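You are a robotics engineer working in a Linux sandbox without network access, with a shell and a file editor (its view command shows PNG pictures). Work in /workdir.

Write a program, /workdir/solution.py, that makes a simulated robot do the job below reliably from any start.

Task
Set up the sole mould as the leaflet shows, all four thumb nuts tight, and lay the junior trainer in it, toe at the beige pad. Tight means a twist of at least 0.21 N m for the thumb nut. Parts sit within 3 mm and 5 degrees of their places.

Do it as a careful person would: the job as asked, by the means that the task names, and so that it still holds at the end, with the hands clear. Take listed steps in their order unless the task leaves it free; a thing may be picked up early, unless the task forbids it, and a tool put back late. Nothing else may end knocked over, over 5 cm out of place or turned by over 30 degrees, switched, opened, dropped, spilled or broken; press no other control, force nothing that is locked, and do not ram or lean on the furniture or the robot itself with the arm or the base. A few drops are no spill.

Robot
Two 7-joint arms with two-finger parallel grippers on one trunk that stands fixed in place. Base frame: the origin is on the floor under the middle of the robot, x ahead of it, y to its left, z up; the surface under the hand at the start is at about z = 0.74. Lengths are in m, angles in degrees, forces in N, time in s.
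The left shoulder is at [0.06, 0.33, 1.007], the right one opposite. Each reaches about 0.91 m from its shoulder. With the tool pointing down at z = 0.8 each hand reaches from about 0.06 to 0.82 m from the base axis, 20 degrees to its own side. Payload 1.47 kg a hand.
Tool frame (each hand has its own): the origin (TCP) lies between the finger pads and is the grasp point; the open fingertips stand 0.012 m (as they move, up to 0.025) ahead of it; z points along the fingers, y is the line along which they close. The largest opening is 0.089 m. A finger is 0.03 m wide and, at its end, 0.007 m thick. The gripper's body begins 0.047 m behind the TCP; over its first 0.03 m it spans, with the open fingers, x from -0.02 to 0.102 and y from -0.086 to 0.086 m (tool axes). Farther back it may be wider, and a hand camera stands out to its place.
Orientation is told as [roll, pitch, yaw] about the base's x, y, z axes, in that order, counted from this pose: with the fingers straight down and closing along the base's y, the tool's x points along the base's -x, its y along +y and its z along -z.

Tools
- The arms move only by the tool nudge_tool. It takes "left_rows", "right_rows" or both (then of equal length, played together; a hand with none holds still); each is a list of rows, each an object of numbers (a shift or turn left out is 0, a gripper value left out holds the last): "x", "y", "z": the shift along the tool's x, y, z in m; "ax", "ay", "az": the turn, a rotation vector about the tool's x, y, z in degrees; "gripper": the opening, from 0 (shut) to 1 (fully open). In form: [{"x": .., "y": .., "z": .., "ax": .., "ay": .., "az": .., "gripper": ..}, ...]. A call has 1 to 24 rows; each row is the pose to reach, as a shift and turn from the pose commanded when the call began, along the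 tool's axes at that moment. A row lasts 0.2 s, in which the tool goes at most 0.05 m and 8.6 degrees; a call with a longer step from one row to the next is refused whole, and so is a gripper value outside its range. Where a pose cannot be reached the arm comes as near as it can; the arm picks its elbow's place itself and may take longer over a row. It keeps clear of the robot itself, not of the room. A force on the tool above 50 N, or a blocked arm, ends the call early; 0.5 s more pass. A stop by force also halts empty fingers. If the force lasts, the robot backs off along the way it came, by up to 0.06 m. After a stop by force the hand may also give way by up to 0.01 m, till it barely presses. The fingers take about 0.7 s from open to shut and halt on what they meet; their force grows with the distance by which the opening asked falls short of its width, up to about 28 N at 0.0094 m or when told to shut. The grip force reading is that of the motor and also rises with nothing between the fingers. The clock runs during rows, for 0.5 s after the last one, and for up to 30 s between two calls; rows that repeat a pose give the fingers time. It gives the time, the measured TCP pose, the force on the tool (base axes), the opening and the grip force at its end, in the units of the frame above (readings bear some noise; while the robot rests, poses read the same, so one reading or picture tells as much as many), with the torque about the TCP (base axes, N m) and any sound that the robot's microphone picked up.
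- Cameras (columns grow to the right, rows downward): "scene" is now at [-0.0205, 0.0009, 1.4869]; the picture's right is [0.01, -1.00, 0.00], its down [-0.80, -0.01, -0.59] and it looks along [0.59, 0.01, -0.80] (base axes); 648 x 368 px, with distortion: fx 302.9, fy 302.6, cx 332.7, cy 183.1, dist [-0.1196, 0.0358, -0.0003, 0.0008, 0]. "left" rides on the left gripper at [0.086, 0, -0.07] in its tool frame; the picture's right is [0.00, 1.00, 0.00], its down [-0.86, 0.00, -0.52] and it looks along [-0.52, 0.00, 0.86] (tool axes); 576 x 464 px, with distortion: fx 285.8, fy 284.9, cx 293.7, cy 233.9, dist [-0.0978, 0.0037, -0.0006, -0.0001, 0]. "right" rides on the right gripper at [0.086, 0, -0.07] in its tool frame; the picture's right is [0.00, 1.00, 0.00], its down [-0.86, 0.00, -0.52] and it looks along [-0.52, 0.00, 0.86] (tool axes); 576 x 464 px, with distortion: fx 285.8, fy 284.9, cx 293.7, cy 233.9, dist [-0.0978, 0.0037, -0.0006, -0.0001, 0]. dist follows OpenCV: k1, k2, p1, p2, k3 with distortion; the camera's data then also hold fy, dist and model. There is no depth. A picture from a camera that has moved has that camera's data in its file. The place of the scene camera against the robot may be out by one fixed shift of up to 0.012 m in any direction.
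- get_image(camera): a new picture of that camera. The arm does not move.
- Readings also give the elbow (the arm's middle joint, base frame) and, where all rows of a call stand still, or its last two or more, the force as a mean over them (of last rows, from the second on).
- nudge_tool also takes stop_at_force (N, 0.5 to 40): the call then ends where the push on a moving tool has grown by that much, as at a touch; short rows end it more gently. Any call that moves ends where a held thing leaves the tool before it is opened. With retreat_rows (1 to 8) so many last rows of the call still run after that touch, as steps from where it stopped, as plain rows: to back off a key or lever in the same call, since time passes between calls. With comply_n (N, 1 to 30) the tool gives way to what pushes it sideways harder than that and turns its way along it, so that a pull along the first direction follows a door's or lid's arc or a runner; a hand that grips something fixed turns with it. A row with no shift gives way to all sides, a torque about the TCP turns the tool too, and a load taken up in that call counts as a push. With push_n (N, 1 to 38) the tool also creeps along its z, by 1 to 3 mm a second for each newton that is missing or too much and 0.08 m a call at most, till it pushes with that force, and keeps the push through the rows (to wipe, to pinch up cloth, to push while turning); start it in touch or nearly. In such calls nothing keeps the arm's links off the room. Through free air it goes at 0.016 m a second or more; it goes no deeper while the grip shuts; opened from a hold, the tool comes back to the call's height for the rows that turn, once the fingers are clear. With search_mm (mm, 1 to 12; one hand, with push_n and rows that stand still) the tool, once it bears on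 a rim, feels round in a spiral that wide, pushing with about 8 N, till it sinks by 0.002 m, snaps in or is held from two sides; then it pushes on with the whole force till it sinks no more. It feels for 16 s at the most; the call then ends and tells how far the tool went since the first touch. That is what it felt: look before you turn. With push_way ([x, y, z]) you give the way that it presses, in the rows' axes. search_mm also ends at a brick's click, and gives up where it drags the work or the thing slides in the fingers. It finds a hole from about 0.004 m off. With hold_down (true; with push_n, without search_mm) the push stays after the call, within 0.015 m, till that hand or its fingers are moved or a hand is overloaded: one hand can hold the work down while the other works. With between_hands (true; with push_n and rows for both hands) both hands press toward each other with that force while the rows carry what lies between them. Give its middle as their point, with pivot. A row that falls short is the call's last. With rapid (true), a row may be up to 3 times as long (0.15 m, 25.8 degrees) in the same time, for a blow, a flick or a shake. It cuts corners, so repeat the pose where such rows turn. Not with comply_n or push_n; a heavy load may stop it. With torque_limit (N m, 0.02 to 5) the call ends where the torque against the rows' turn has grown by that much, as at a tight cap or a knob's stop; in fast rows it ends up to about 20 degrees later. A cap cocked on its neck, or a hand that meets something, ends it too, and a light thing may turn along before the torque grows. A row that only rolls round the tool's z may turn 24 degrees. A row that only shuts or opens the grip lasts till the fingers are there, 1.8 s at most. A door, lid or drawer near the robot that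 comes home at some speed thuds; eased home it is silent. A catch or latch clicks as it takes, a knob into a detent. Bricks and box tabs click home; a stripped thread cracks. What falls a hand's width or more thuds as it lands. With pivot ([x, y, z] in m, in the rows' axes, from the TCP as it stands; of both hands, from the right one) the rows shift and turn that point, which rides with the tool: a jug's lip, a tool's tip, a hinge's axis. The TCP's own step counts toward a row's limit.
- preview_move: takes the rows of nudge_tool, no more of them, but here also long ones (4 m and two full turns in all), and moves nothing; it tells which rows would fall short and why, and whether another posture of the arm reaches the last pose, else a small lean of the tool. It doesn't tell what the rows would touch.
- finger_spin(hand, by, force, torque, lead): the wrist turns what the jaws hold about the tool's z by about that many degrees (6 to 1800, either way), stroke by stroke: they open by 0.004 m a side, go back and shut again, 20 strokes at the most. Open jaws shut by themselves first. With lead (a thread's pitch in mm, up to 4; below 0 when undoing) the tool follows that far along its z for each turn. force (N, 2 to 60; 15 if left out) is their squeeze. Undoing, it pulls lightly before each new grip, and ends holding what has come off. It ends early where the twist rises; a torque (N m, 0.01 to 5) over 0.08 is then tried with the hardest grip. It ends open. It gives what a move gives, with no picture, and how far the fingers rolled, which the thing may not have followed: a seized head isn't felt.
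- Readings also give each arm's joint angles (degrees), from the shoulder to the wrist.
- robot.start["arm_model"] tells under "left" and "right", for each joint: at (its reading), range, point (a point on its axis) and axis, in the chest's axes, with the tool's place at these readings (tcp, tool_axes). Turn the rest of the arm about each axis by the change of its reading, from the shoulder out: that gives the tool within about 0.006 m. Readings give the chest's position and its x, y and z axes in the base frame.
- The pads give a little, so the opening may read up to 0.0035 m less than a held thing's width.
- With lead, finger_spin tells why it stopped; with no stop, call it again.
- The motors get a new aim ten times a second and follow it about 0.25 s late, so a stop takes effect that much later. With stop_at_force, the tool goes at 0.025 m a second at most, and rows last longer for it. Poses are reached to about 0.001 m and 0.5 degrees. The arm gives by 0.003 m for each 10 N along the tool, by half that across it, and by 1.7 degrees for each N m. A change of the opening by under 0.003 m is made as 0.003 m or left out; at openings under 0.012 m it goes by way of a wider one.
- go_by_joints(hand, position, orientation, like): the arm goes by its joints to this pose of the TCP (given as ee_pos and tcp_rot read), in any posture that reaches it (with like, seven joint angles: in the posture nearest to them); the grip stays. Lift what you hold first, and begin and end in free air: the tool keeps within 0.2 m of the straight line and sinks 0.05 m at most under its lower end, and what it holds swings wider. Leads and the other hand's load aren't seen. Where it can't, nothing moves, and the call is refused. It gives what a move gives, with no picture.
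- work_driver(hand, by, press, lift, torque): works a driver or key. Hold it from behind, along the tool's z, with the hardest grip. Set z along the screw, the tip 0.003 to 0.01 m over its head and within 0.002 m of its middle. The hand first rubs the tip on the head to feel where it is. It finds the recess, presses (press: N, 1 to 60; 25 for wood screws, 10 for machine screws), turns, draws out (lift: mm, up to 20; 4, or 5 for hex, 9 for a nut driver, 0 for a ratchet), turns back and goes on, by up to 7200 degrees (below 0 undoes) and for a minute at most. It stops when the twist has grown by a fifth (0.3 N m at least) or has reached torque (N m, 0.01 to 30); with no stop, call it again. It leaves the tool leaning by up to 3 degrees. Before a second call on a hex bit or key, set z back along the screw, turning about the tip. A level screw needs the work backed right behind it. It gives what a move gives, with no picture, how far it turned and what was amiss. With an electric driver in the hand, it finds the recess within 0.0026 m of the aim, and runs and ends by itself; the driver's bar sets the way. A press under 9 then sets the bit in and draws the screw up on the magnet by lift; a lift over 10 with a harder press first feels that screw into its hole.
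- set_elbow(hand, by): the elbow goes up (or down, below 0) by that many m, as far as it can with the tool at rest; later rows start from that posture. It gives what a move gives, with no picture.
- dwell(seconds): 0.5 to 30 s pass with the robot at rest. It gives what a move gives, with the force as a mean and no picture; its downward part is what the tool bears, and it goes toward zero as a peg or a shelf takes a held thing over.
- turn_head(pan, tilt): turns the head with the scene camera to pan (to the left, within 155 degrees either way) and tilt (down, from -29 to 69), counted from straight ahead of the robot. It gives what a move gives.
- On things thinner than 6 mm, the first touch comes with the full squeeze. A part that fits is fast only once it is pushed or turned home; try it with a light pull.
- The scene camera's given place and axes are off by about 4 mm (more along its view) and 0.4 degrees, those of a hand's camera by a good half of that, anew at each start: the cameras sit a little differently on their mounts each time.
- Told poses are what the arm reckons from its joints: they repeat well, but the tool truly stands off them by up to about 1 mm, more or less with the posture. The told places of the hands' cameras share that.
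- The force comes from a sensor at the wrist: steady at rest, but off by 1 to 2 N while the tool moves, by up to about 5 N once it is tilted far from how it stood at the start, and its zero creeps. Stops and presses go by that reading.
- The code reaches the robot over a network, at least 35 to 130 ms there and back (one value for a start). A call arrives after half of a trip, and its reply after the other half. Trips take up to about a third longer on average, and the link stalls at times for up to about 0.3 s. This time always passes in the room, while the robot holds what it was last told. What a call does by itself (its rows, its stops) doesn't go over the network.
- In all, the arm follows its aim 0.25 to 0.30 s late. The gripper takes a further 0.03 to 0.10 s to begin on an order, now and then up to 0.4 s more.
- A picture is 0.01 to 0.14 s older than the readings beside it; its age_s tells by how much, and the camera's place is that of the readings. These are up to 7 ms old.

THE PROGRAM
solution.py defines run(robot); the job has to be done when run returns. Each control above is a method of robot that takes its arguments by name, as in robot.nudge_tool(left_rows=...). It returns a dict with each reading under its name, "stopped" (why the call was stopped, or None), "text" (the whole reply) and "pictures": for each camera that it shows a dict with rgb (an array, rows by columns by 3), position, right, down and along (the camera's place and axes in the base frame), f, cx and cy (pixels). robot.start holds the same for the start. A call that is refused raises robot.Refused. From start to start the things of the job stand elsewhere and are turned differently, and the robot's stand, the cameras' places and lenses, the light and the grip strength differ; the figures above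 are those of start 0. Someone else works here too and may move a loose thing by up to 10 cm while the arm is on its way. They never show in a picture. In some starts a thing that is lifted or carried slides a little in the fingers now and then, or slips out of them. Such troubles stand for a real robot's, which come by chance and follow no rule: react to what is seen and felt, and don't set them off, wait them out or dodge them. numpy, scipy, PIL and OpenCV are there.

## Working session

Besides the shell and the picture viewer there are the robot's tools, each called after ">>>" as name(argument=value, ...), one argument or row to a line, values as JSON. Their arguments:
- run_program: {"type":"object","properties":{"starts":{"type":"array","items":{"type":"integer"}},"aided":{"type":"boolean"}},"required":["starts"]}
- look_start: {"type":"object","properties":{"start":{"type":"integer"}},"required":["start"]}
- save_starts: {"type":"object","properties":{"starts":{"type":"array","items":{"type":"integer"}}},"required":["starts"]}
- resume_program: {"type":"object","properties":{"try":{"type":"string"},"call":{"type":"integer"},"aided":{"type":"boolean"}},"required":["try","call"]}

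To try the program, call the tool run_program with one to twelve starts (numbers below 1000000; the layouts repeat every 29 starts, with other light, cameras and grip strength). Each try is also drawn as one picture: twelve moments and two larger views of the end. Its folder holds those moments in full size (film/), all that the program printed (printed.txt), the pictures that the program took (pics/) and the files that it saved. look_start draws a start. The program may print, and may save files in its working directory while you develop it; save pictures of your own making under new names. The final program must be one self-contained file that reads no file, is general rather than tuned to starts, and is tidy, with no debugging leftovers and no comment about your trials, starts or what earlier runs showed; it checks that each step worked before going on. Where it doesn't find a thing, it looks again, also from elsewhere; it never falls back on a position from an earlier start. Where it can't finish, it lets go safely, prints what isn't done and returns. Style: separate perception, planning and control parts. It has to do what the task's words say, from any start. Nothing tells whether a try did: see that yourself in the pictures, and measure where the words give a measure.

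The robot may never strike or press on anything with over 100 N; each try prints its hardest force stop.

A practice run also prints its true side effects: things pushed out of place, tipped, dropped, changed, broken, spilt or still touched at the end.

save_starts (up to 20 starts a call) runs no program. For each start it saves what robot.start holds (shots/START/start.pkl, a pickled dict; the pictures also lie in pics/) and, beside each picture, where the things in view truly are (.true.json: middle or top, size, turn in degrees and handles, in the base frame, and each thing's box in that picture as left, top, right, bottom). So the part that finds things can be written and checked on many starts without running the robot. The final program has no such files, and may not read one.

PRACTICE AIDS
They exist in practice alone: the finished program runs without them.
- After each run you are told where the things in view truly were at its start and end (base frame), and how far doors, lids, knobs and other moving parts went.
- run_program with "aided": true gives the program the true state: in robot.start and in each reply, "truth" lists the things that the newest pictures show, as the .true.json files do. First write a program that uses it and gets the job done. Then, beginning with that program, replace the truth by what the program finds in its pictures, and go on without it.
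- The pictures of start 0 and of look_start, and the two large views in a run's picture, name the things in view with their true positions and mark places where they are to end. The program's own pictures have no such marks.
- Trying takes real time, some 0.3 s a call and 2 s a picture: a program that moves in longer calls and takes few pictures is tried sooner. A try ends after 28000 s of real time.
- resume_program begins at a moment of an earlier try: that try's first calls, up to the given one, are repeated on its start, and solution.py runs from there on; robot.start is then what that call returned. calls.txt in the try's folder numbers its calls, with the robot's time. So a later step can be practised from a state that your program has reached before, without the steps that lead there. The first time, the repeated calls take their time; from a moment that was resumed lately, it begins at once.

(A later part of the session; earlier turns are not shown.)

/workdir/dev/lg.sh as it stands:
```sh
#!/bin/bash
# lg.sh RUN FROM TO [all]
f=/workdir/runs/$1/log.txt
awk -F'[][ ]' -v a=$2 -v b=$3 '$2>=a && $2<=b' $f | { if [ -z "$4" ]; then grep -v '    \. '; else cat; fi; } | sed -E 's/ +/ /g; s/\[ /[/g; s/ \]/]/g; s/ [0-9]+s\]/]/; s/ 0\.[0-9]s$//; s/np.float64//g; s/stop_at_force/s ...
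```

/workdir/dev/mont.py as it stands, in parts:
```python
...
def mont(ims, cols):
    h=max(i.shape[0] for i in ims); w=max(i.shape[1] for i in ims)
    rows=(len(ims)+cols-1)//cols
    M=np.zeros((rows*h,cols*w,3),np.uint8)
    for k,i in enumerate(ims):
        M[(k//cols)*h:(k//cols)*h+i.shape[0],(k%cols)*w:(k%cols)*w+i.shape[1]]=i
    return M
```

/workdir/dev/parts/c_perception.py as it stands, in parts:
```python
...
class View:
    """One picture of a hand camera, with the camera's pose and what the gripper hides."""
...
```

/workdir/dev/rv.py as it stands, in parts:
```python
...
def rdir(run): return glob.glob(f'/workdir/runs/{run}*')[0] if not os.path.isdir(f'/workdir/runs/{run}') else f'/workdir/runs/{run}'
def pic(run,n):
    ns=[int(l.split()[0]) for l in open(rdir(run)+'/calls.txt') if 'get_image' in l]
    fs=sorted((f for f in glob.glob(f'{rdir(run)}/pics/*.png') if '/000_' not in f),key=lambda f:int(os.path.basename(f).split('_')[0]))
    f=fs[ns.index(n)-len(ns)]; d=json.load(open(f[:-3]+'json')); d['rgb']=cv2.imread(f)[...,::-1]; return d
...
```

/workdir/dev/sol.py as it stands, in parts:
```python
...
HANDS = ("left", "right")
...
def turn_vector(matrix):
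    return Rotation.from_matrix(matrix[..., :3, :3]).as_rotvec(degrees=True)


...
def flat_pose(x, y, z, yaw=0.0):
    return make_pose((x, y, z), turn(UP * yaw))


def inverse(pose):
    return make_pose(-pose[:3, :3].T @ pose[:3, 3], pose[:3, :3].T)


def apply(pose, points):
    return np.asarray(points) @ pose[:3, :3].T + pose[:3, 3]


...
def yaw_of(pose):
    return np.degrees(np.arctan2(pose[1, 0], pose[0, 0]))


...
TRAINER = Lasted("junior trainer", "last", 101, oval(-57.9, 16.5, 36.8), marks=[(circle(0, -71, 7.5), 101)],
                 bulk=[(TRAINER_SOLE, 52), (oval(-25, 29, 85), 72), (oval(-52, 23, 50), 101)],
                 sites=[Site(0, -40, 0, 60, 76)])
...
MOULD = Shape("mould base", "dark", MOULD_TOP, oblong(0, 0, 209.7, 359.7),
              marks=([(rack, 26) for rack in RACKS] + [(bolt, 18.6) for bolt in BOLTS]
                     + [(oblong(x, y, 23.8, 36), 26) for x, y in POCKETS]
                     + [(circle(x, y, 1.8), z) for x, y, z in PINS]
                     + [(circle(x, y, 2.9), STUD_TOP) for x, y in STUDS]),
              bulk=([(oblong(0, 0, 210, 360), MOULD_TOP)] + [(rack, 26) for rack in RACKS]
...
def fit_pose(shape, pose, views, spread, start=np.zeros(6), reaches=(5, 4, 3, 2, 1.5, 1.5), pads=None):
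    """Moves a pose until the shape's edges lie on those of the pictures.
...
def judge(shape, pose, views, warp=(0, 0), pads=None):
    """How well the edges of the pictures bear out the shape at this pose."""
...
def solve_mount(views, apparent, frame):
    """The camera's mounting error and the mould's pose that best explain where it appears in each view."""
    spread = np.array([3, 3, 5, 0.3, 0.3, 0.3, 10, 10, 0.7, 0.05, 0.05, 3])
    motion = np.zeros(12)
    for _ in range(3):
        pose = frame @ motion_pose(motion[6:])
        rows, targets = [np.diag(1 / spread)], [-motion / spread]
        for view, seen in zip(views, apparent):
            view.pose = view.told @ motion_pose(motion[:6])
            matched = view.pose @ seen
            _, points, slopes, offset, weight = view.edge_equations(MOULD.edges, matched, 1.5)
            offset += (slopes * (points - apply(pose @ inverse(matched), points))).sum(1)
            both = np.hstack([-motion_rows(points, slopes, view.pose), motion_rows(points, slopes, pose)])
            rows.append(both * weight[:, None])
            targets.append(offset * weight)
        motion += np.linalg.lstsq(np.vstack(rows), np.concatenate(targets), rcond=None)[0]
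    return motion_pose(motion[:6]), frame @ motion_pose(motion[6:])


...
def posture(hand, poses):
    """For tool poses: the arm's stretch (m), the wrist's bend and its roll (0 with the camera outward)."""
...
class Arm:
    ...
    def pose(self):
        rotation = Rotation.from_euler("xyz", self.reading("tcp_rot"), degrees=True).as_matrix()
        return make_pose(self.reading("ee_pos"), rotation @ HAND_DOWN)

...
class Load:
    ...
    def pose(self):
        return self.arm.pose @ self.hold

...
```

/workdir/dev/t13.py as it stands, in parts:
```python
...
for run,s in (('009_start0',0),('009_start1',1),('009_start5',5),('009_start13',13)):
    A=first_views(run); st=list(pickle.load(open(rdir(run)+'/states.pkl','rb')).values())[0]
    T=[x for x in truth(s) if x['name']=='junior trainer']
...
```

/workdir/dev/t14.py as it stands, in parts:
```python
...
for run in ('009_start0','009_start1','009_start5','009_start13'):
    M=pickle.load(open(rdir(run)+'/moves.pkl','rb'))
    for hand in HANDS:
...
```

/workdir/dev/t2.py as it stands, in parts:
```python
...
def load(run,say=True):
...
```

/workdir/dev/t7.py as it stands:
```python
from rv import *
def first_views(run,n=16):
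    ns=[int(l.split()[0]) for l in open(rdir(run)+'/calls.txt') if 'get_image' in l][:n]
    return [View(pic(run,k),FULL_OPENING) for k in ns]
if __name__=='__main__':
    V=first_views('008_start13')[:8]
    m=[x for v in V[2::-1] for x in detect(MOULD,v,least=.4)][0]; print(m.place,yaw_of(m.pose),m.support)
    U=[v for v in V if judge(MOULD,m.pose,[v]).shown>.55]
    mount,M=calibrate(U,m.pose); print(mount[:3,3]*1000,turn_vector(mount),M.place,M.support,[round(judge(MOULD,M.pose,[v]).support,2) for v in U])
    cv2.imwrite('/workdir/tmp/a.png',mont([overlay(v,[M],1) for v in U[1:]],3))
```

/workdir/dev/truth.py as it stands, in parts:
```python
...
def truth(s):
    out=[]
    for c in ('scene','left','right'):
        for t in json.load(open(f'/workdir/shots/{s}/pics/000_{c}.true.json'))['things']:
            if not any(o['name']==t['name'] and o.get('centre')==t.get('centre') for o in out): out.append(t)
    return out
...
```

View /workdir/tmp/a.png

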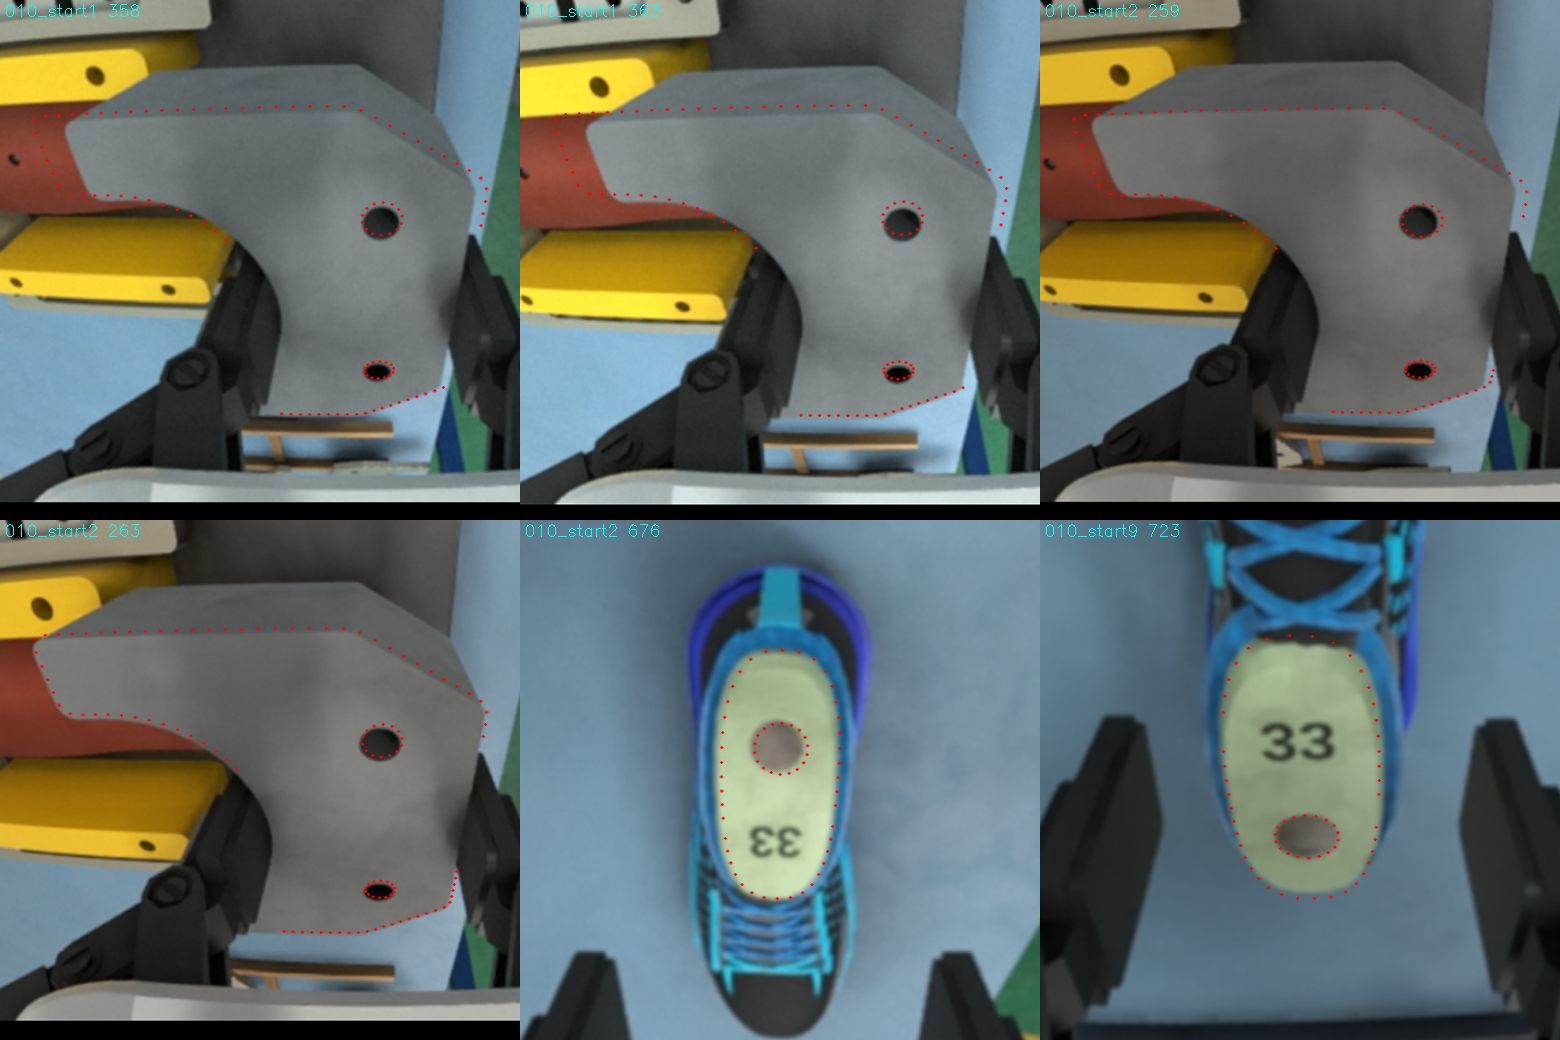

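```bash
cd /workdir/runs && W=175 ../dev/lg.sh 010_start5 90 95 all; W=175 ../dev/lg.sh 010_start5 286 298 all | grep -v check;  W=175 ../dev/lg.sh 010_start5 299 395 | grep -v -E 'check|take_in \[\]|take_in [0-9]' | tail -22; W=175 ../dev/lg.sh 010_start5 390 393 all | grep ' \. '
```

```text
[90] . l 6 {'saf': 4.5} [729.6 249. 777.8] F [0.0, -0.3, -0.1] T [0.04, 0.0, 0.0] w 0.0372 0.1 j [20 56 -21 68 20 60 26] 
[91] . l 1 [729.5 249. 777.8] F [0.1, -0.1, 0.4] T [0.01, 0.05, 0.0] w 0.022 28.4 j [20 56 -21 68 20 60 26] 
[92] . l 4 [729.1 248.7 816.5] F [0.3, 0.1, -1.5] T [-0.02, 0.05, 0.01] w 0.022 27.4 j [20 52 -21 67 18 64 27] 
[93] . l 15 [555. -172.3 818.8] F [0.2, -0.4, 0.0] T [0.03, 0.01, 0.0] w 0.022 28.4 j [50 61 -11 49 11 71 42] 
[93] MISHAP the left arm did not get through (None)
[94] . l 16 [727.3 249.8 784.5] F [0.3, -0.1, -0.4] T [0.01, 0.03, 0.0] w 0.022 27.6 j [19 54 -20 68 18 60 28] 
[95] . l 3 {'saf': 4.5} [727.2 250.2 777.7] F [0.7, 0.1, 0.0] T [-0.03, 0.0, 0.0] w 0.022 27.9 j [19 55 -19 68 18 60 28] 
[95] lower from [-0.88 1.92 6.92] [0.26 0.14 -0.] to 0.1 of 0.0 [-0.98 2.32 0.12] [0.26 0.14 -0.]
[286] . l 1 [415.4 112.4 809.4] F [0.1, 0.1, 0.1] T [-0.03, 0.01, 0.01] w 0.0732 0.0 j [7 6 24 139 -5 35 6] 
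[287] . l 6 {'saf': 4.5} [414.9 112.4 785.8] F [0.3, 0.0, -0.3] T [-0.01, 0.03, 0.01] w 0.0732 0.0 j [8 10 23 140 -8 31 9] 
[288] . l 1 [415.3 112.3 787.2] F [-2.2, 0.3, 3.3] T [0.14, -0.42, 0.09] w 0.052 24.4 j [8 10 23 140 -8 31 9] 
[289] . l 4 [414.4 113. 825.8] F [-0.2, 0.0, -4.0] T [-0.05, -0.01, 0.0] w 0.052 24.4 j [7 4 25 139 -2 37 4] 
[290] . l 14 [410.5 -90. 873.5] F [-0.1, 0.0, -3.7] T [-0.01, 0.02, 0.01] w 0.052 24.3 j [18 24 36 106 -17 55 -28] 
[291] held grey heel pad SLID sup 0.78 shown 0.63 [-0.01 6.98] d(tool) [-1.15 0.16 1.09] [0.1 -0.65 -0.44] vs truth [-0.63 1.35 -0.74] -0.2 tilt 0 1.0s
[292] . l 5 [411.2 -90.7 876.] F [0.0, 0.0, -3.9] T [-0.02, 0.05, 0.02] w 0.052 23.9 j [18 24 36 106 -16 55 -30] 
[293] held grey heel pad SLID sup 0.77 shown 0.63 [0.01 7.13] d(tool) [-0.12 0.1 -0.18] [0.06 -0.01 0.12] vs truth [-0.09 1.1 -1.11] -0.3 tilt 1 1.1s
[294] . l 5 [411.4 -90.1 875.4] F [-0.1, -0.2, -3.9] T [0.03, 0.04, 0.01] w 0.0516 23.9 j [18 24 36 106 -16 55 -29] 
[295] held grey heel pad SLID sup 0.83 shown 0.63 [0.03 7.93] d(tool) [0.19 0.08 0.29] [0.01 -0.21 0.24] vs truth [-0.03 1.62 -1.03] -0.0 tilt 1 1.2s
[295] MISHAP the grey heel pad is not in the fingers as it was taken
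[296] . l 1 [411.5 -90.2 875.7] F [0.1, 0.3, 0.0] T [-0.06, 0.01, 0.0] w 0.0636 0.1 j [18 24 36 106 -16 55 -29] 
[297] . l 4 [411.5 -90.3 920.4] F [-0.1, 0.1, 0.1] T [-0.03, -0.03, 0.01] w 0.0636 0.1 j [17 21 38 103 -14 61 -31] 
[298] rest grey heel pad NONE goal vs truth [-6.09 0.1 28.89] -0.3 tilt 28
[304] ABOUT grey heel pad sup 0.16 shown 1.00 d [0.67 -1.5 -4.66] [-2.08 1.9 0.5] vs truth [-4.58 0.16 23.57] 0.7 tilt 28
[366] PLAN none grey heel pad
[366] STUCK no grey heel pad was found that a hand can take
[366] PLAN toe clamp plate left site 1 lean 32 cost 5.5 open +15 [577.12 300.31 752.06] yaw -87.0 tilt 0.1 -> [675.28 -89.23 798.07] yaw -89.9 tilt 0.1
[376] held toe clamp plate sup 0.86 shown 0.60 [0.03 0.] d(tool) [0.08 0.25 0.07] [0.09 -0.26 -0.11] vs truth [-0.93 -0.07 0.48] 0.2 tilt 0
[380] lower from [0.69 0.6 29.1] [-0.22 0.22 0.09] to 2.0 of 22.0 [0.17 -0.01 2.03] [-0.32 0.05 -0.]
[381] held toe clamp plate sup 0.90 shown 0.61 [0.04 0.] d(tool) [0.06 0.63 -0.09] [0.06 -0.38 -0.16] vs truth [-0.92 -0.13 0.23] 0.2 tilt 0
[384] rest toe clamp plate sup 0.87 shown 0.88 d [-0.33 0.17 1.36] [0.03 -0.01 0.12] goal vs truth [-0.72 -0.23 -1.93] 0.1 tilt 0
[384] PLAN heel clamp plate left site 0 lean 0 cost 1.0 open +15 [423.28 364.24 748.88] yaw 134.3 tilt 7.7 -> [433.28 -89.82 798.47] yaw -89.9 tilt 0.1
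[393] MISHAP the left arm did not get through (stopped in row 22 (left hand): the held thing left the tool; the commanded pose is now the measured one)
[390] . l 4 {'saf': 4.5} [439.5 383.1 769.5] F [0.0, -0.5, 0.2] T [0.07, 0.0, 0.0] w 0.0708 0.0 j [2 7 -12 147 21 27 -74] 
[391] . l 1 [439.7 383.2 769.7] F [-0.4, -0.2, 0.2] T [0.03, -0.06, 0.02] w 0.0556 28.0 j [2 7 -12 147 20 27 -74] 
[392] . l 4 [439.2 384.2 809.3] F [-0.2, -0.2, -3.8] T [0.07, -0.05, 0.01] w 0.0556 27.2 j [2 0 -13 147 14 33 -69] 
[393] . l 24 [416.2 -2.3 858.8] F [0.3, -0.2, -0.3] T [0.03, 0.04, 0.01] w 0.0 16.7 j [23 11 20 123 -4 45 107] STOP stopped in row 22 (left hand): the held thing left the tool
```

```bash
cd /workdir/runs && W=175 ../dev/lg.sh 010_start0 150 170 | head -12; W=175 ../dev/lg.sh 010_start0 272 285 all | grep -v take_in; W=175 ../dev/lg.sh 010_start0 335 348 all | grep -E 'PLAN|MISH|\[34[5-8]'; echo; W=175 ../dev/lg.sh 010_start13 132 142 | grep -v check; W=175 ../dev/lg.sh 010_start13 338 362 all | grep -E 'PLAN|MISH|held|\[34[6-7]|\[35[5-9]|\[36'
```

```text
[151] rest wall block sup 1.00 shown 1.00 d [-1.2 0.7 0.1] [0.01 0.04 0.05] goal vs truth [0.13 0.58 -0.45] 0.1 tilt 0
[151] PLAN wall block left site 1 lean 32 cost 6.1 open +15 [887.57 322.74 741.47] yaw 157.2 tilt 0.0 -> [500. 216. 740.] yaw 90.0 tilt 0.0 RELAY
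[153] check wall block d [-0.26 -1.32 0.03] [-0.02 0. 0.15] sup 0.98 vs truth [-1.69 0.43 1.5] 0.3 tilt 0
[155] take_in [('wall block', '[932.82 290.18 740.05] yaw 153.1 tilt 0.0', (1.0))] missing {}
[155] check wall block d [0. 0. 0.] [0. 0. 0.] sup 0.00 vs truth [-46.69 31.43 1.5] 4.3 tilt 0 LOST ['wall block']
[155] MISHAP the wall block has been moved
[155] PLAN none wall block
[155] STUCK no wall block was found that a hand can take
[155] PLAN slotted cover left site 0 lean 8 cost 0.3 open +15 [622.53 -114.3 741.54] yaw 78.3 tilt 0.0 -> [553.89 141.64 781.55] yaw -89.9 tilt 0.1
[157] check slotted cover d [0.02 0.24 -0.57] [-0.01 -0.01 0.12] sup 1.00 vs truth [-0.45 0.94 1.47] 0.5 tilt 0
[159] check slotted cover d [-0.01 0.08 -0.06] [0. 0. 0.02] sup 0.98 vs truth [-0.46 1.02 1.41] 0.5 tilt 0
[165] held slotted cover sup 0.91 shown 0.85 [-0.05 0.] d(tool) [-0.54 -0.05 0.08] [0. 0.3 -0.02] vs truth [-1.03 0.94 1.56] 0.1 tilt 0
[272] . r 23 [448.7 28. 1000.6] F [-0.2, -0.4, 0.0] T [0.06, -0.01, 0.0] w 0.0887 0.1 j [-16 18 64 101 -12 70 -65] 
[273] ABOUT grey heel pad sup 0.19 shown 1.00 d [4.42 0.53 -3.45] [0.2 -5.88 -0.07] vs truth [2.05 2.18 69.5] -0.1 tilt 0
[274] . r 24 [510.5 -559.9 1029.6] F [0.0, -0.7, 0.1] T [0.11, 0.02, 0.0] w 0.0887 0.1 j [-62 7 37 100 -4 75 3] 
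[275] . r 1 [510.5 -559.6 1029.9] F [-0.2, -0.5, 0.1] T [0.08, -0.01, 0.0] w 0.0887 0.1 j [-62 7 37 100 -4 75 3] 
[276] . l 16 [385.3 99.2 920.4] F [0.3, -0.5, 0.2] T [0.07, 0.04, 0.02] w 0.0887 0.1 j [22 -20 14 150 9 35 -7] 
[277] PLAN toe clamp plate left site 1 lean 0 cost 1.0 open +15 [635.29 566.79 741.23] yaw -26.7 tilt 0.0 -> [675.03 60.83 799.4] yaw -89.9 tilt 0.1
[278] . l 18 [646. 588.5 838.] F [0.0, 0.3, 0.0] T [-0.04, -0.01, 0.03] w 0.0701 0.2 j [-14 42 -13 80 10 60 -56] 
[279] check toe clamp plate d [0.48 0.09 -0.37] [0.02 -0.01 -0.05] sup 1.00 vs truth [-1.23 -0.12 0.86] 0.3 tilt 0
[280] . l 6 [646.6 588.7 776.8] F [-0.3, 0.0, 0.2] T [-0.01, -0.04, 0.02] w 0.0701 0.0 j [-15 47 -12 82 11 53 -56] 
[281] check toe clamp plate d [0.24 -0.02 0.03] [-0.01 0.01 -0.] sup 0.98 vs truth [-0.99 -0.14 0.88] 0.3 tilt 0
[282] . l 1 [646.7 588.6 777.] F [0.0, 0.1, 0.0] T [-0.01, -0.01, 0.02] w 0.0701 0.1 j [-15 47 -12 82 11 53 -56] 
[283] . l 3 {'saf': 4.5} [647.1 588. 765.] F [0.0, 0.0, 0.0] T [0.01, 0.0, 0.01] w 0.0701 0.0 j [-15 48 -12 82 11 52 -56] 
[284] . l 1 [647.9 588.7 769.6] F [1.5, 0.6, 5.5] T [0.03, 0.07, 0.02] w 0.0 22.4 j [-15 47 -12 82 11 51 -57] 
[284] MISHAP the fingers missed the toe clamp plate
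[285] . l 1 [648. 588.6 769.6] F [-0.2, -0.1, -0.1] T [0.02, -0.04, 0.02] w 0.0608 0.0 j [-15 47 -12 82 11 51 -56] 
[337] MISHAP the toe clamp plate did not come up
[340] PLAN toe clamp plate left site 0 lean 8 cost 1.2 open +15 [651.42 594.8 741.18] yaw -27.2 tilt 0.0 -> [675.03 60.83 799.4] yaw -89.9 tilt 0.1
[345] . l 1 [659.2 615.9 778.2] F [0.3, -0.2, 0.2] T [0.03, 0.05, 0.01] w 0.0701 0.0 j [-16 48 -15 80 23 50 -71] 
[346] . l 4 {'saf': 4.5} [658.8 616.1 765.5] F [0.0, -0.2, 0.4] T [0.03, -0.01, 0.04] w 0.0701 0.1 j [-17 50 -14 80 24 49 -71] 
[347] . l 1 [659. 616. 765.6] F [0.5, 0.1, 0.5] T [0.04, -0.05, 0.06] w 0.0539 27.4 j [-17 50 -14 80 24 49 -71] 
[348] . l 4 [658.4 615.8 800.9] F [0.1, -0.3, 0.1] T [0.03, 0.02, 0.01] w 0.0 22.9 j [-16 46 -15 80 22 53 -70] STOP stopped in row 4 (left hand): the held thing left the tool;
[348] MISHAP the toe clamp plate did not come up

[141] held wall block SLID sup 0.66 shown 0.48 [0.13 0.] d(tool) [0.02 -0.29 -1.39] [-0.02 -2.81 0.14] vs truth [0.87 -0.55 2.] -0.2 tilt 1
[141] MISHAP the wall block cannot be put in as it is held
[340] PLAN toe clamp plate left site 7 lean 16 cost 15.2 open +15 [636.93 -152.57 739.73] yaw 179.7 tilt 0.0 -> [726.12 59.43 798.61] yaw -90.1 tilt 0.1
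[346] . l 4 {'saf': 4.5} [586.8 -108.5 770.5] F [-0.2, 0.1, 0.3] T [-0.02, -0.02, 0.02] w 0.0317 0.1 j [29 50 10 80 8 41 -60] 
[347] . l 1 [587.2 -108.8 772.6] F [-0.6, 0.6, 3.5] T [-0.01, -0.05, 0.03] w 0.0 22.1 j [29 50 10 80 8 42 -60] 
[347] MISHAP the fingers missed the toe clamp plate
[350] PLAN toe clamp plate right site 1 lean -8 cost 7.6 open +15 [638.16 -154.13 739.55] yaw 179.0 tilt 0.1 -> [636.8 -151.86 739.47] yaw -60.0 tilt 0.0 RELAY 2.0s
[355] check toe clamp plate d [-0.13 0.1 -0.13] [0.01 0.04 0.01] sup 0.99 vs truth [1.19 -0.45 -0.66] -0.1 tilt 0
[356] . r 1 [641.3 -178.4 776.4] F [-0.5, 0.8, 0.1] T [-0.12, -0.06, 0.05] w 0.0701 0.1 j [9 44 6 84 -2 60 17] 
[357] . r 3 {'saf': 4.5} [642. -178.3 765.] F [-0.8, 0.5, 0.8] T [-0.08, -0.11, 0.04] w 0.0701 0.0 j [10 45 6 84 -3 59 17] 
[358] . r 1 [641.7 -178.3 765.1] F [-1.3, 0.5, 0.4] T [-0.02, -0.05, 0.12] w 0.0541 27.6 j [10 45 6 84 -3 59 17] 
[359] . r 4 [642.1 -178.6 804.8] F [-0.7, 1.0, -3.5] T [-0.19, -0.1, 0.04] w 0.0541 26.4 j [9 42 6 83 -2 63 17] 
[360] . r 22 [655.6 -137. 776.3] F [-0.9, 0.5, -3.1] T [-0.08, -0.1, 0.04] w 0.0538 26.2 j [3 45 22 88 -30 52 -82] 
[361] held toe clamp plate SLID sup 0.98 shown 0.75 [0.04 0.] d(tool) [3.58 -0.58 1.66] [0.36 8.08 4.12] vs truth [0.58 -0.12 -0.68] -0.1 tilt 9
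[361] MISHAP the toe clamp plate cannot be put in as it is held
[362] . r 12 [660.4 -159.4 783.5] F [-0.8, 1.0, -3.6] T [-0.13, -0.15, 0.07] w 0.0538 26.0 j [13 53 11 68 -20 73 -36] 
```

```bash
cd /workdir/runs && for r in 010_start*; do echo $r; ../dev/lg.sh $r 0 2000 | grep -E 'plate' | grep -E 'PLAN|MISHAP|rest|SLID' | sed -E 's/clamp plate//; s/open \+//; s/ -> \[[^]]*\] yaw [-0-9.]+ tilt [0-9.]+//; s/shown.*d\(tool\)//; s/goal vs.*//; s/ did not get through.*/ lost/' | cut -c1-110 | awk '{ if ($2=="PLAN") printf "\n%s",$0; else printf " || %s",substr($0,index($0,$2),60)}'; echo; done
```

```text
010_start0

[277] PLAN toe  left site 1 lean 0 cost 1.0 15 [635.29 566.79 741.23] yaw -26.7 tilt 0.0 || MISHAP the fingers missed the toe  || rest toe  NONE 
[295] PLAN toe  left site 1 lean 0 cost 1.0 15 [638.95 575.82 740.46] yaw -26.8 tilt 0.1 || MISHAP the fingers missed the toe  || rest toe  NONE 
[313] PLAN toe  left site 1 lean 0 cost 1.0 15 [647.49 589.68 740.43] yaw -27.7 tilt 0.2 || MISHAP the fingers missed the toe  || rest toe  NONE 
[329] PLAN toe  left site 1 lean 8 cost 1.4 15 [651.98 595.02 740.14] yaw -27.8 tilt 0.5 || MISHAP the toe  did not come up || rest toe  sup 0.56 shown 0.90 d [-1.33 -0.42 0.41] [0.01 0.0
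[340] PLAN toe  left site 0 lean 8 cost 1.2 15 [651.42 594.8 741.18] yaw -27.2 tilt 0.0 || MISHAP the toe  did not come up || rest toe  NONE 
[359] PLAN toe  left site 1 lean 0 cost 1.0 15 [641.92 590.09 740.29] yaw -34.2 tilt 0.1 || MISHAP the fingers missed the toe  || rest toe  NONE 
[377] PLAN toe  left site 1 lean 0 cost 1.0 15 [649.66 599.76 740.51] yaw -34.9 tilt 0.1 || MISHAP the fingers missed the toe  || rest toe  NONE 
[395] PLAN toe  left site 1 lean 0 cost 1.0 15 [661.41 616.81 740.35] yaw -40.4 tilt 0.3 || MISHAP the fingers missed the toe 
010_start1

[374] PLAN toe  left site 1 lean 8 cost 1.3 15 [560.2 428.12 750.38] yaw -16.4 tilt 9.6 || MISHAP the toe  did not come up || rest toe  NONE 
[393] PLAN toe  left site 1 lean 8 cost 1.9 15 [553.37 420.38 750.88] yaw -21.4 tilt 9.9 || MISHAP the toe  did not come up || rest toe  NONE 
[410] PLAN toe  left site 2 lean 8 cost 2.4 15 [548.28 416.03 751.67] yaw -23.5 tilt 10.6 || MISHAP the toe  did not come up || rest toe  NONE 
[431] PLAN toe  left site 1 lean 8 cost 1.7 15 [544.7 409.9 751.79] yaw -25.6 tilt 10.9 || held toe  SLID sup 0.97  [-4.72 0.99 1.29] [-0.38 -6.87 3.41 || rest toe  sup 0.86 shown 0.88 d [-0.8 -0.39 0.85] [-0.04 0.0
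[451] PLAN heel  left site 1 lean -8 cost 1.6 15 [394.88 421.72 750.77] yaw 82.5 tilt 10.8 || rest heel  NONE 
[472] PLAN heel  left site 1 lean 8 cost 1.2 15 [515.29 268.69 746.14] yaw -14.8 tilt 6.3 || rest heel  NONE 
[516] PLAN heel  right site 1 lean 0 cost 1.6 15 [462.71 147.97 766.41] yaw -68.7 tilt 28.6
010_start13

[322] PLAN toe  left site 1 lean 32 cost 21.0 15 [855.94 539.28 739.84] yaw -169.7 tilt 0.0 RELAY || rest toe  sup 1.00 shown 0.89 d [0.93 -0.57 -0.27] [-0.03 -0
[340] PLAN toe  left site 7 lean 16 cost 15.2 15 [636.93 -152.57 739.73] yaw 179.7 tilt 0.0 || MISHAP the fingers missed the toe  || rest toe  sup 1.00 shown 1.00 d [2.28 -1.59 -0.16] [-0. -0.0
[350] PLAN toe  right site 1 lean -8 cost 7.6 15 [638.16 -154.13 739.55] yaw 179.0 tilt 0.1 RELAY 2.0s || held toe  SLID sup 0.98  [3.58 -0.58 1.66] [0.36 8.08 4.12]  || MISHAP the toe  cannot be put in as it is held || rest toe  sup 1.00 shown 0.97 d [0.38 0.97 -0.13] [-0.08 -0.
[366] PLAN toe  left site 5 lean 16 cost 14.9 15 [637.18 -150.89 739.34] yaw -119.9 tilt 0.1 || MISHAP the fingers missed the toe  || rest toe  sup 1.00 shown 1.00 d [1.1 -1.13 0.07] [-0.08 0. -
[377] PLAN toe  right site 1 lean -8 cost 7.5 15 [637.32 -152.15 739.71] yaw -120.3 tilt 0.1 RELAY 2.7s || held toe  SLID sup 0.97  [3.74 -0.6 2.32] [0.28 7.74 3.65] v || MISHAP the toe  cannot be put in as it is held || rest toe  sup 1.00 shown 0.97 d [0.17 -0.04 -0.13] [-0.06 -0
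[393] PLAN toe  left site 8 lean 16 cost 14.9 15 [636.97 -151.9 739.34] yaw -119.7 tilt 0.1 || MISHAP the fingers missed the toe  || rest toe  sup 1.00 shown 1.00 d [1.32 0.25 -0.13] [0.02 -0. 
[404] PLAN toe  right site 1 lean -8 cost 7.6 15 [637.4 -151.37 739.54] yaw -120.0 tilt 0.0 RELAY 2.7s || held toe  SLID sup 0.95  [3. -0.44 2.01] [0.22 8.36 3.69] vs || MISHAP the toe  cannot be put in as it is held || rest toe  sup 1.00 shown 0.97 d [0.06 0.81 -0.24] [-0.07 -0.
[420] PLAN toe  right site 8 lean 16 cost 15.1 15 [636.86 -151.06 739.23] yaw -120.0 tilt 0.1 || MISHAP the fingers missed the toe  || rest toe  NONE 
[436] PLAN toe  right site 2 lean 0 cost 7.7 15 [641.43 -149.4 739.26] yaw -121.1 tilt 0.1 RELAY 3.1s || rest toe  sup 0.99 shown 0.88 d [0.5 -0.37 0.1] [-0.06 -0.05
[452] PLAN toe  left site 1 lean 24 cost 3.8 15 [637.3 -152.23 739.57] yaw -59.9 tilt 0.1 || rest toe  sup 0.89 shown 0.88 d [0.53 -0.33 0.85] [0.08 -0.0
[470] PLAN heel  left site 0 lean -8 cost 0.8 15 [467.39 428.35 751.16] yaw -91.3 tilt 0.1 || held heel  SLID sup 0.82  [4.08 -1.18 2.89] [0.35 6.99 4.23] || held heel  SLID sup 0.78  [2.58 -0.01 0.58] [-0.01 10.74 0.8 || held heel  SLID sup 0.71  [1.59 0.35 1.27] [-0.18 9.28 0.08] || MISHAP the heel  cannot be put in as it is held
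010_start2

[266] PLAN toe  left site 1 lean 0 cost 1.2 15 [592.66 448.68 752.27] yaw 27.4 tilt 0.1 || rest toe  sup 0.90 shown 0.89 d [-0.22 -0.62 1.27] [0.1 -0.0
[282] PLAN heel  left site 1 lean 0 cost 1.5 15 [409.99 526.15 751.58] yaw 103.0 tilt 10.6 || rest heel  sup 0.94 shown 0.88 d [0.84 0.03 1.27] [0.11 0.03
010_start5

[366] PLAN toe  left site 1 lean 32 cost 5.5 15 [577.12 300.31 752.06] yaw -87.0 tilt 0.1 || rest toe  sup 0.87 shown 0.88 d [-0.33 0.17 1.36] [0.03 -0.0
[384] PLAN heel  left site 0 lean 0 cost 1.0 15 [423.28 364.24 748.88] yaw 134.3 tilt 7.7 || rest heel  NONE 
[405] PLAN heel  right site 0 lean -8 cost 0.3 15 [430.25 26.37 765.01] yaw -99.8 tilt 24.2 || rest heel  NONE 
[427] PLAN heel  right site 0 lean -8 cost 0.3 15 [425.88 24.41 755.72] yaw -103.6 tilt 15.8 || rest heel  NONE 
[449] PLAN heel  right site 0 lean -8 cost 0.3 15 [439.88 36.04 752.49] yaw -109.3 tilt 13.3 || rest heel  NONE 
[473] PLAN heel  right site 0 lean 0 cost 0.2 15 [449.36 42.04 751.45] yaw -117.0 tilt 11.6 || rest heel  NONE 
[496] PLAN heel  right site 0 lean 8 cost 0.4 15 [476.61 66.47 748.71] yaw -138.5 tilt 8.8 || rest heel  NONE 
[518] PLAN heel  right site 0 lean 0 cost 0.1 15 [436.54 -69.7 845.33] yaw -90.8 tilt 24.4
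010_start9

[289] PLAN toe  left site 1 lean -24 cost 3.7 15 [604.5 432.69 750.37] yaw -92.6 tilt 0.3 || rest toe  sup 0.92 shown 1.00 d [-0.91 -0.73 1.2] [0.06 -0.0
[306] PLAN heel  left site 1 lean 0 cost 1.3 15 [464.47 438.29 750.69] yaw -92.5 tilt 0.1 || rest heel  sup 0.91 shown 0.88 d [-0.45 0.34 0.84] [-0.01 0.
```

```bash
cd /workdir/dev && python3 - <<'E'
from t7 import *
M=pickle.load(open(rdir('010_start5')+'/moves.pkl','rb'))
k=[i for i,m in enumerate(M) if m['n']==93][0]; print(M[k]['last'][:3,3]*1000,M[k+1]['before'][:3,3]*1000,turn_vector(M[k+1]['before'][:3,:3]@M[k]['last'][:3,:3].T),posture('left',M[k]['last']))
import sol, inspect
src=inspect.getsource(sol.solve_mount).replace('10, 10, 0.7, 0.05','10, 10, 8, 0.05'); exec(src,sol.__dict__)
Z=[]
for s in (0,1,2,5,9,13):
  run='010_start%d'%s; A=first_views(run); st=list(pickle.load(open(rdir(run)+'/states.pkl','rb')).values())[0]
  for h,V in zip(HANDS,(A[:8],A[8:])):
    m=st['moulds'][h]; U=[v for v in V if judge(MOULD,m,[v]).shown>.55]
    for v in U: v.pose=v.told@st['arms'][h][0]
    ap=[inverse(v.pose)@fit_pose(MOULD,m,[v],(3,3,3,.2,.2,.3),reaches=(2,2,1.5)).pose for v in U]
    mount,P=sol.solve_mount(U,ap,flat_pose(*m[:2,3],.74,yaw_of(m))); print(s,h,'%.2f -> %.2f'%(m[2,3]*1000,P[2,3]*1000),mount[:3,3]*1000); Z.append(P[2,3])
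print(np.mean(Z),np.std(Z))
E
cd ../runs; grep -h 'lower from' 010_start*/log.txt | sed -E 's/.* to ([-0-9.]+) of ([0-9.]+).*/\2 \1/' | sort -n -k1,1 -k2,2 | awk '{a[$1]=a[$1]" "$2} END{for(k in a) print k":"a[k]}'
```

```text
[ 554.57 -170.52  814.79] [ 555.  -172.3  818.8] [-0.34 -0.21 -0.04] (np.float64(0.6311055145726367), np.float64(70.1913610926351), np.float64(-45.430767775186936))
0 left 741.53 -> 741.55 [-0.56 -1.43  0.03]
0 right 740.26 -> 740.27 [-1.69 -0.51 -2.68]
1 left 741.13 -> 741.14 [-0.86  0.66  0.38]
1 right 740.61 -> 740.62 [-1.76  0.28 -3.61]
2 left 741.16 -> 741.17 [2.94 1.35 1.1 ]
2 right 740.85 -> 740.85 [ 2.   -0.55  1.97]
5 left 740.27 -> 740.29 [ 0.88 -0.78  5.76]
5 right 740.77 -> 740.79 [ 0.41 -1.09  4.28]
9 left 739.73 -> 739.72 [ 0.35 -2.61 -3.13]
9 right 739.51 -> 739.54 [ 3.05 -2.09 -3.59]
13 left 740.48 -> 740.50 [-0.85 -1.19 -7.17]
13 right 739.98 -> 739.99 [-1.77 -0.06  0.63]
0.7405344840119787 0.0005819998867510771
64.0: 0.5 1.0 1.1 1.2 1.5 1.6 1.7 1.8 43.7 60.7 61.5 62.3
7.0: 0.3 0.5 0.5 0.5 0.5 0.6 0.7 0.9
17.0: 1.2 1.3 1.3 1.5 1.5 1.6 1.6 1.8 1.8 1.9 2.0 2.1
10.0: 0.7 1.0 1.2 1.3 1.4 1.4 1.5 1.5 1.6 1.7 1.8 1.8 1.8 1.8 1.8 1.9 1.9 1.9 1.9 2.0 2.0 2.0 2.0 2.0 2.0 2.1 2.1 2.1 2.1 2.1 2.1 2.1 2.1 2.1 2.2 2.2 2.2 2.2 2.3 3.1 3.6 7.6
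0.0: -0.2 -0.1 0.1 0.4 0.4 0.5 0.7 0.8 1.2 2.6 19.7
12.0: 1.3 1.3 1.3 1.4 1.5 1.5 1.5 1.5 1.6 1.6 1.7 2.0
22.0: 0.5 1.3 1.4 1.4 1.4 1.8 2.0
```

```bash
cd /workdir/dev && cat > t15.py <<'E'
from rv import *
def shoe_views(run,lo):
    st=list(pickle.load(open(rdir(run)+'/states.pkl','rb')).values())[0]
    tr=pickle.load(open(rdir(run)+'/truth.pkl','rb'))['junior trainer']
    L=open(rdir(run)+'/log.txt').read().splitlines(); out=[]
    for n,c,yaw,_ in tr:
        if n<lo: continue
        d=pic(run,n); prev=[l for l in L if l.startswith('[%d '%(n-1)) and ' . ' in l]
        if not prev: continue
        h='left' if ' l ' in prev[0][:30] else 'right'; w=float(prev[0].split(' w ')[1].split()[0])
        v=View(d,w,st['arms'][h][0],st['arms'][h][1]); P=flat_pose(*c[:2],st['moulds'][h][2,3]-.0005,yaw)
        if judge(TRAINER,P,[v]).shown>.8: out.append((n,v,P))
    return out
if __name__=='__main__':
    A=shoe_views('010_start2',670); B=shoe_views('010_start9',715); ims=[]; seen=[]
    for n,v,P in A+B:
        eye=apply(inverse(P),v.pose[:3,3])*1000
        if any(np.linalg.norm(eye-e)<15 for e in seen): continue
        seen.append(eye); print(n,eye)
        ims.append(cv2.resize(np.clip(v.image,0,255).astype(np.uint8)[:430,60:516,::-1],None,fx=.85,fy=.85,interpolation=cv2.INTER_AREA))
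    cv2.imwrite('/workdir/tmp/a.png',mont(ims[:8],4))
E
python3 t15.py
```

```text
676 [   0.89 -124.48  258.39]
678 [ -3.9    1.12 267.41]
680 [-45.82  -1.86 243.95]
682 [ 30.76 -27.68 243.45]
684 [-279.26   -9.57  377.02]
721 [  7.08  47.7  264.72]
723 [  9.58  47.61 203.7 ]
```

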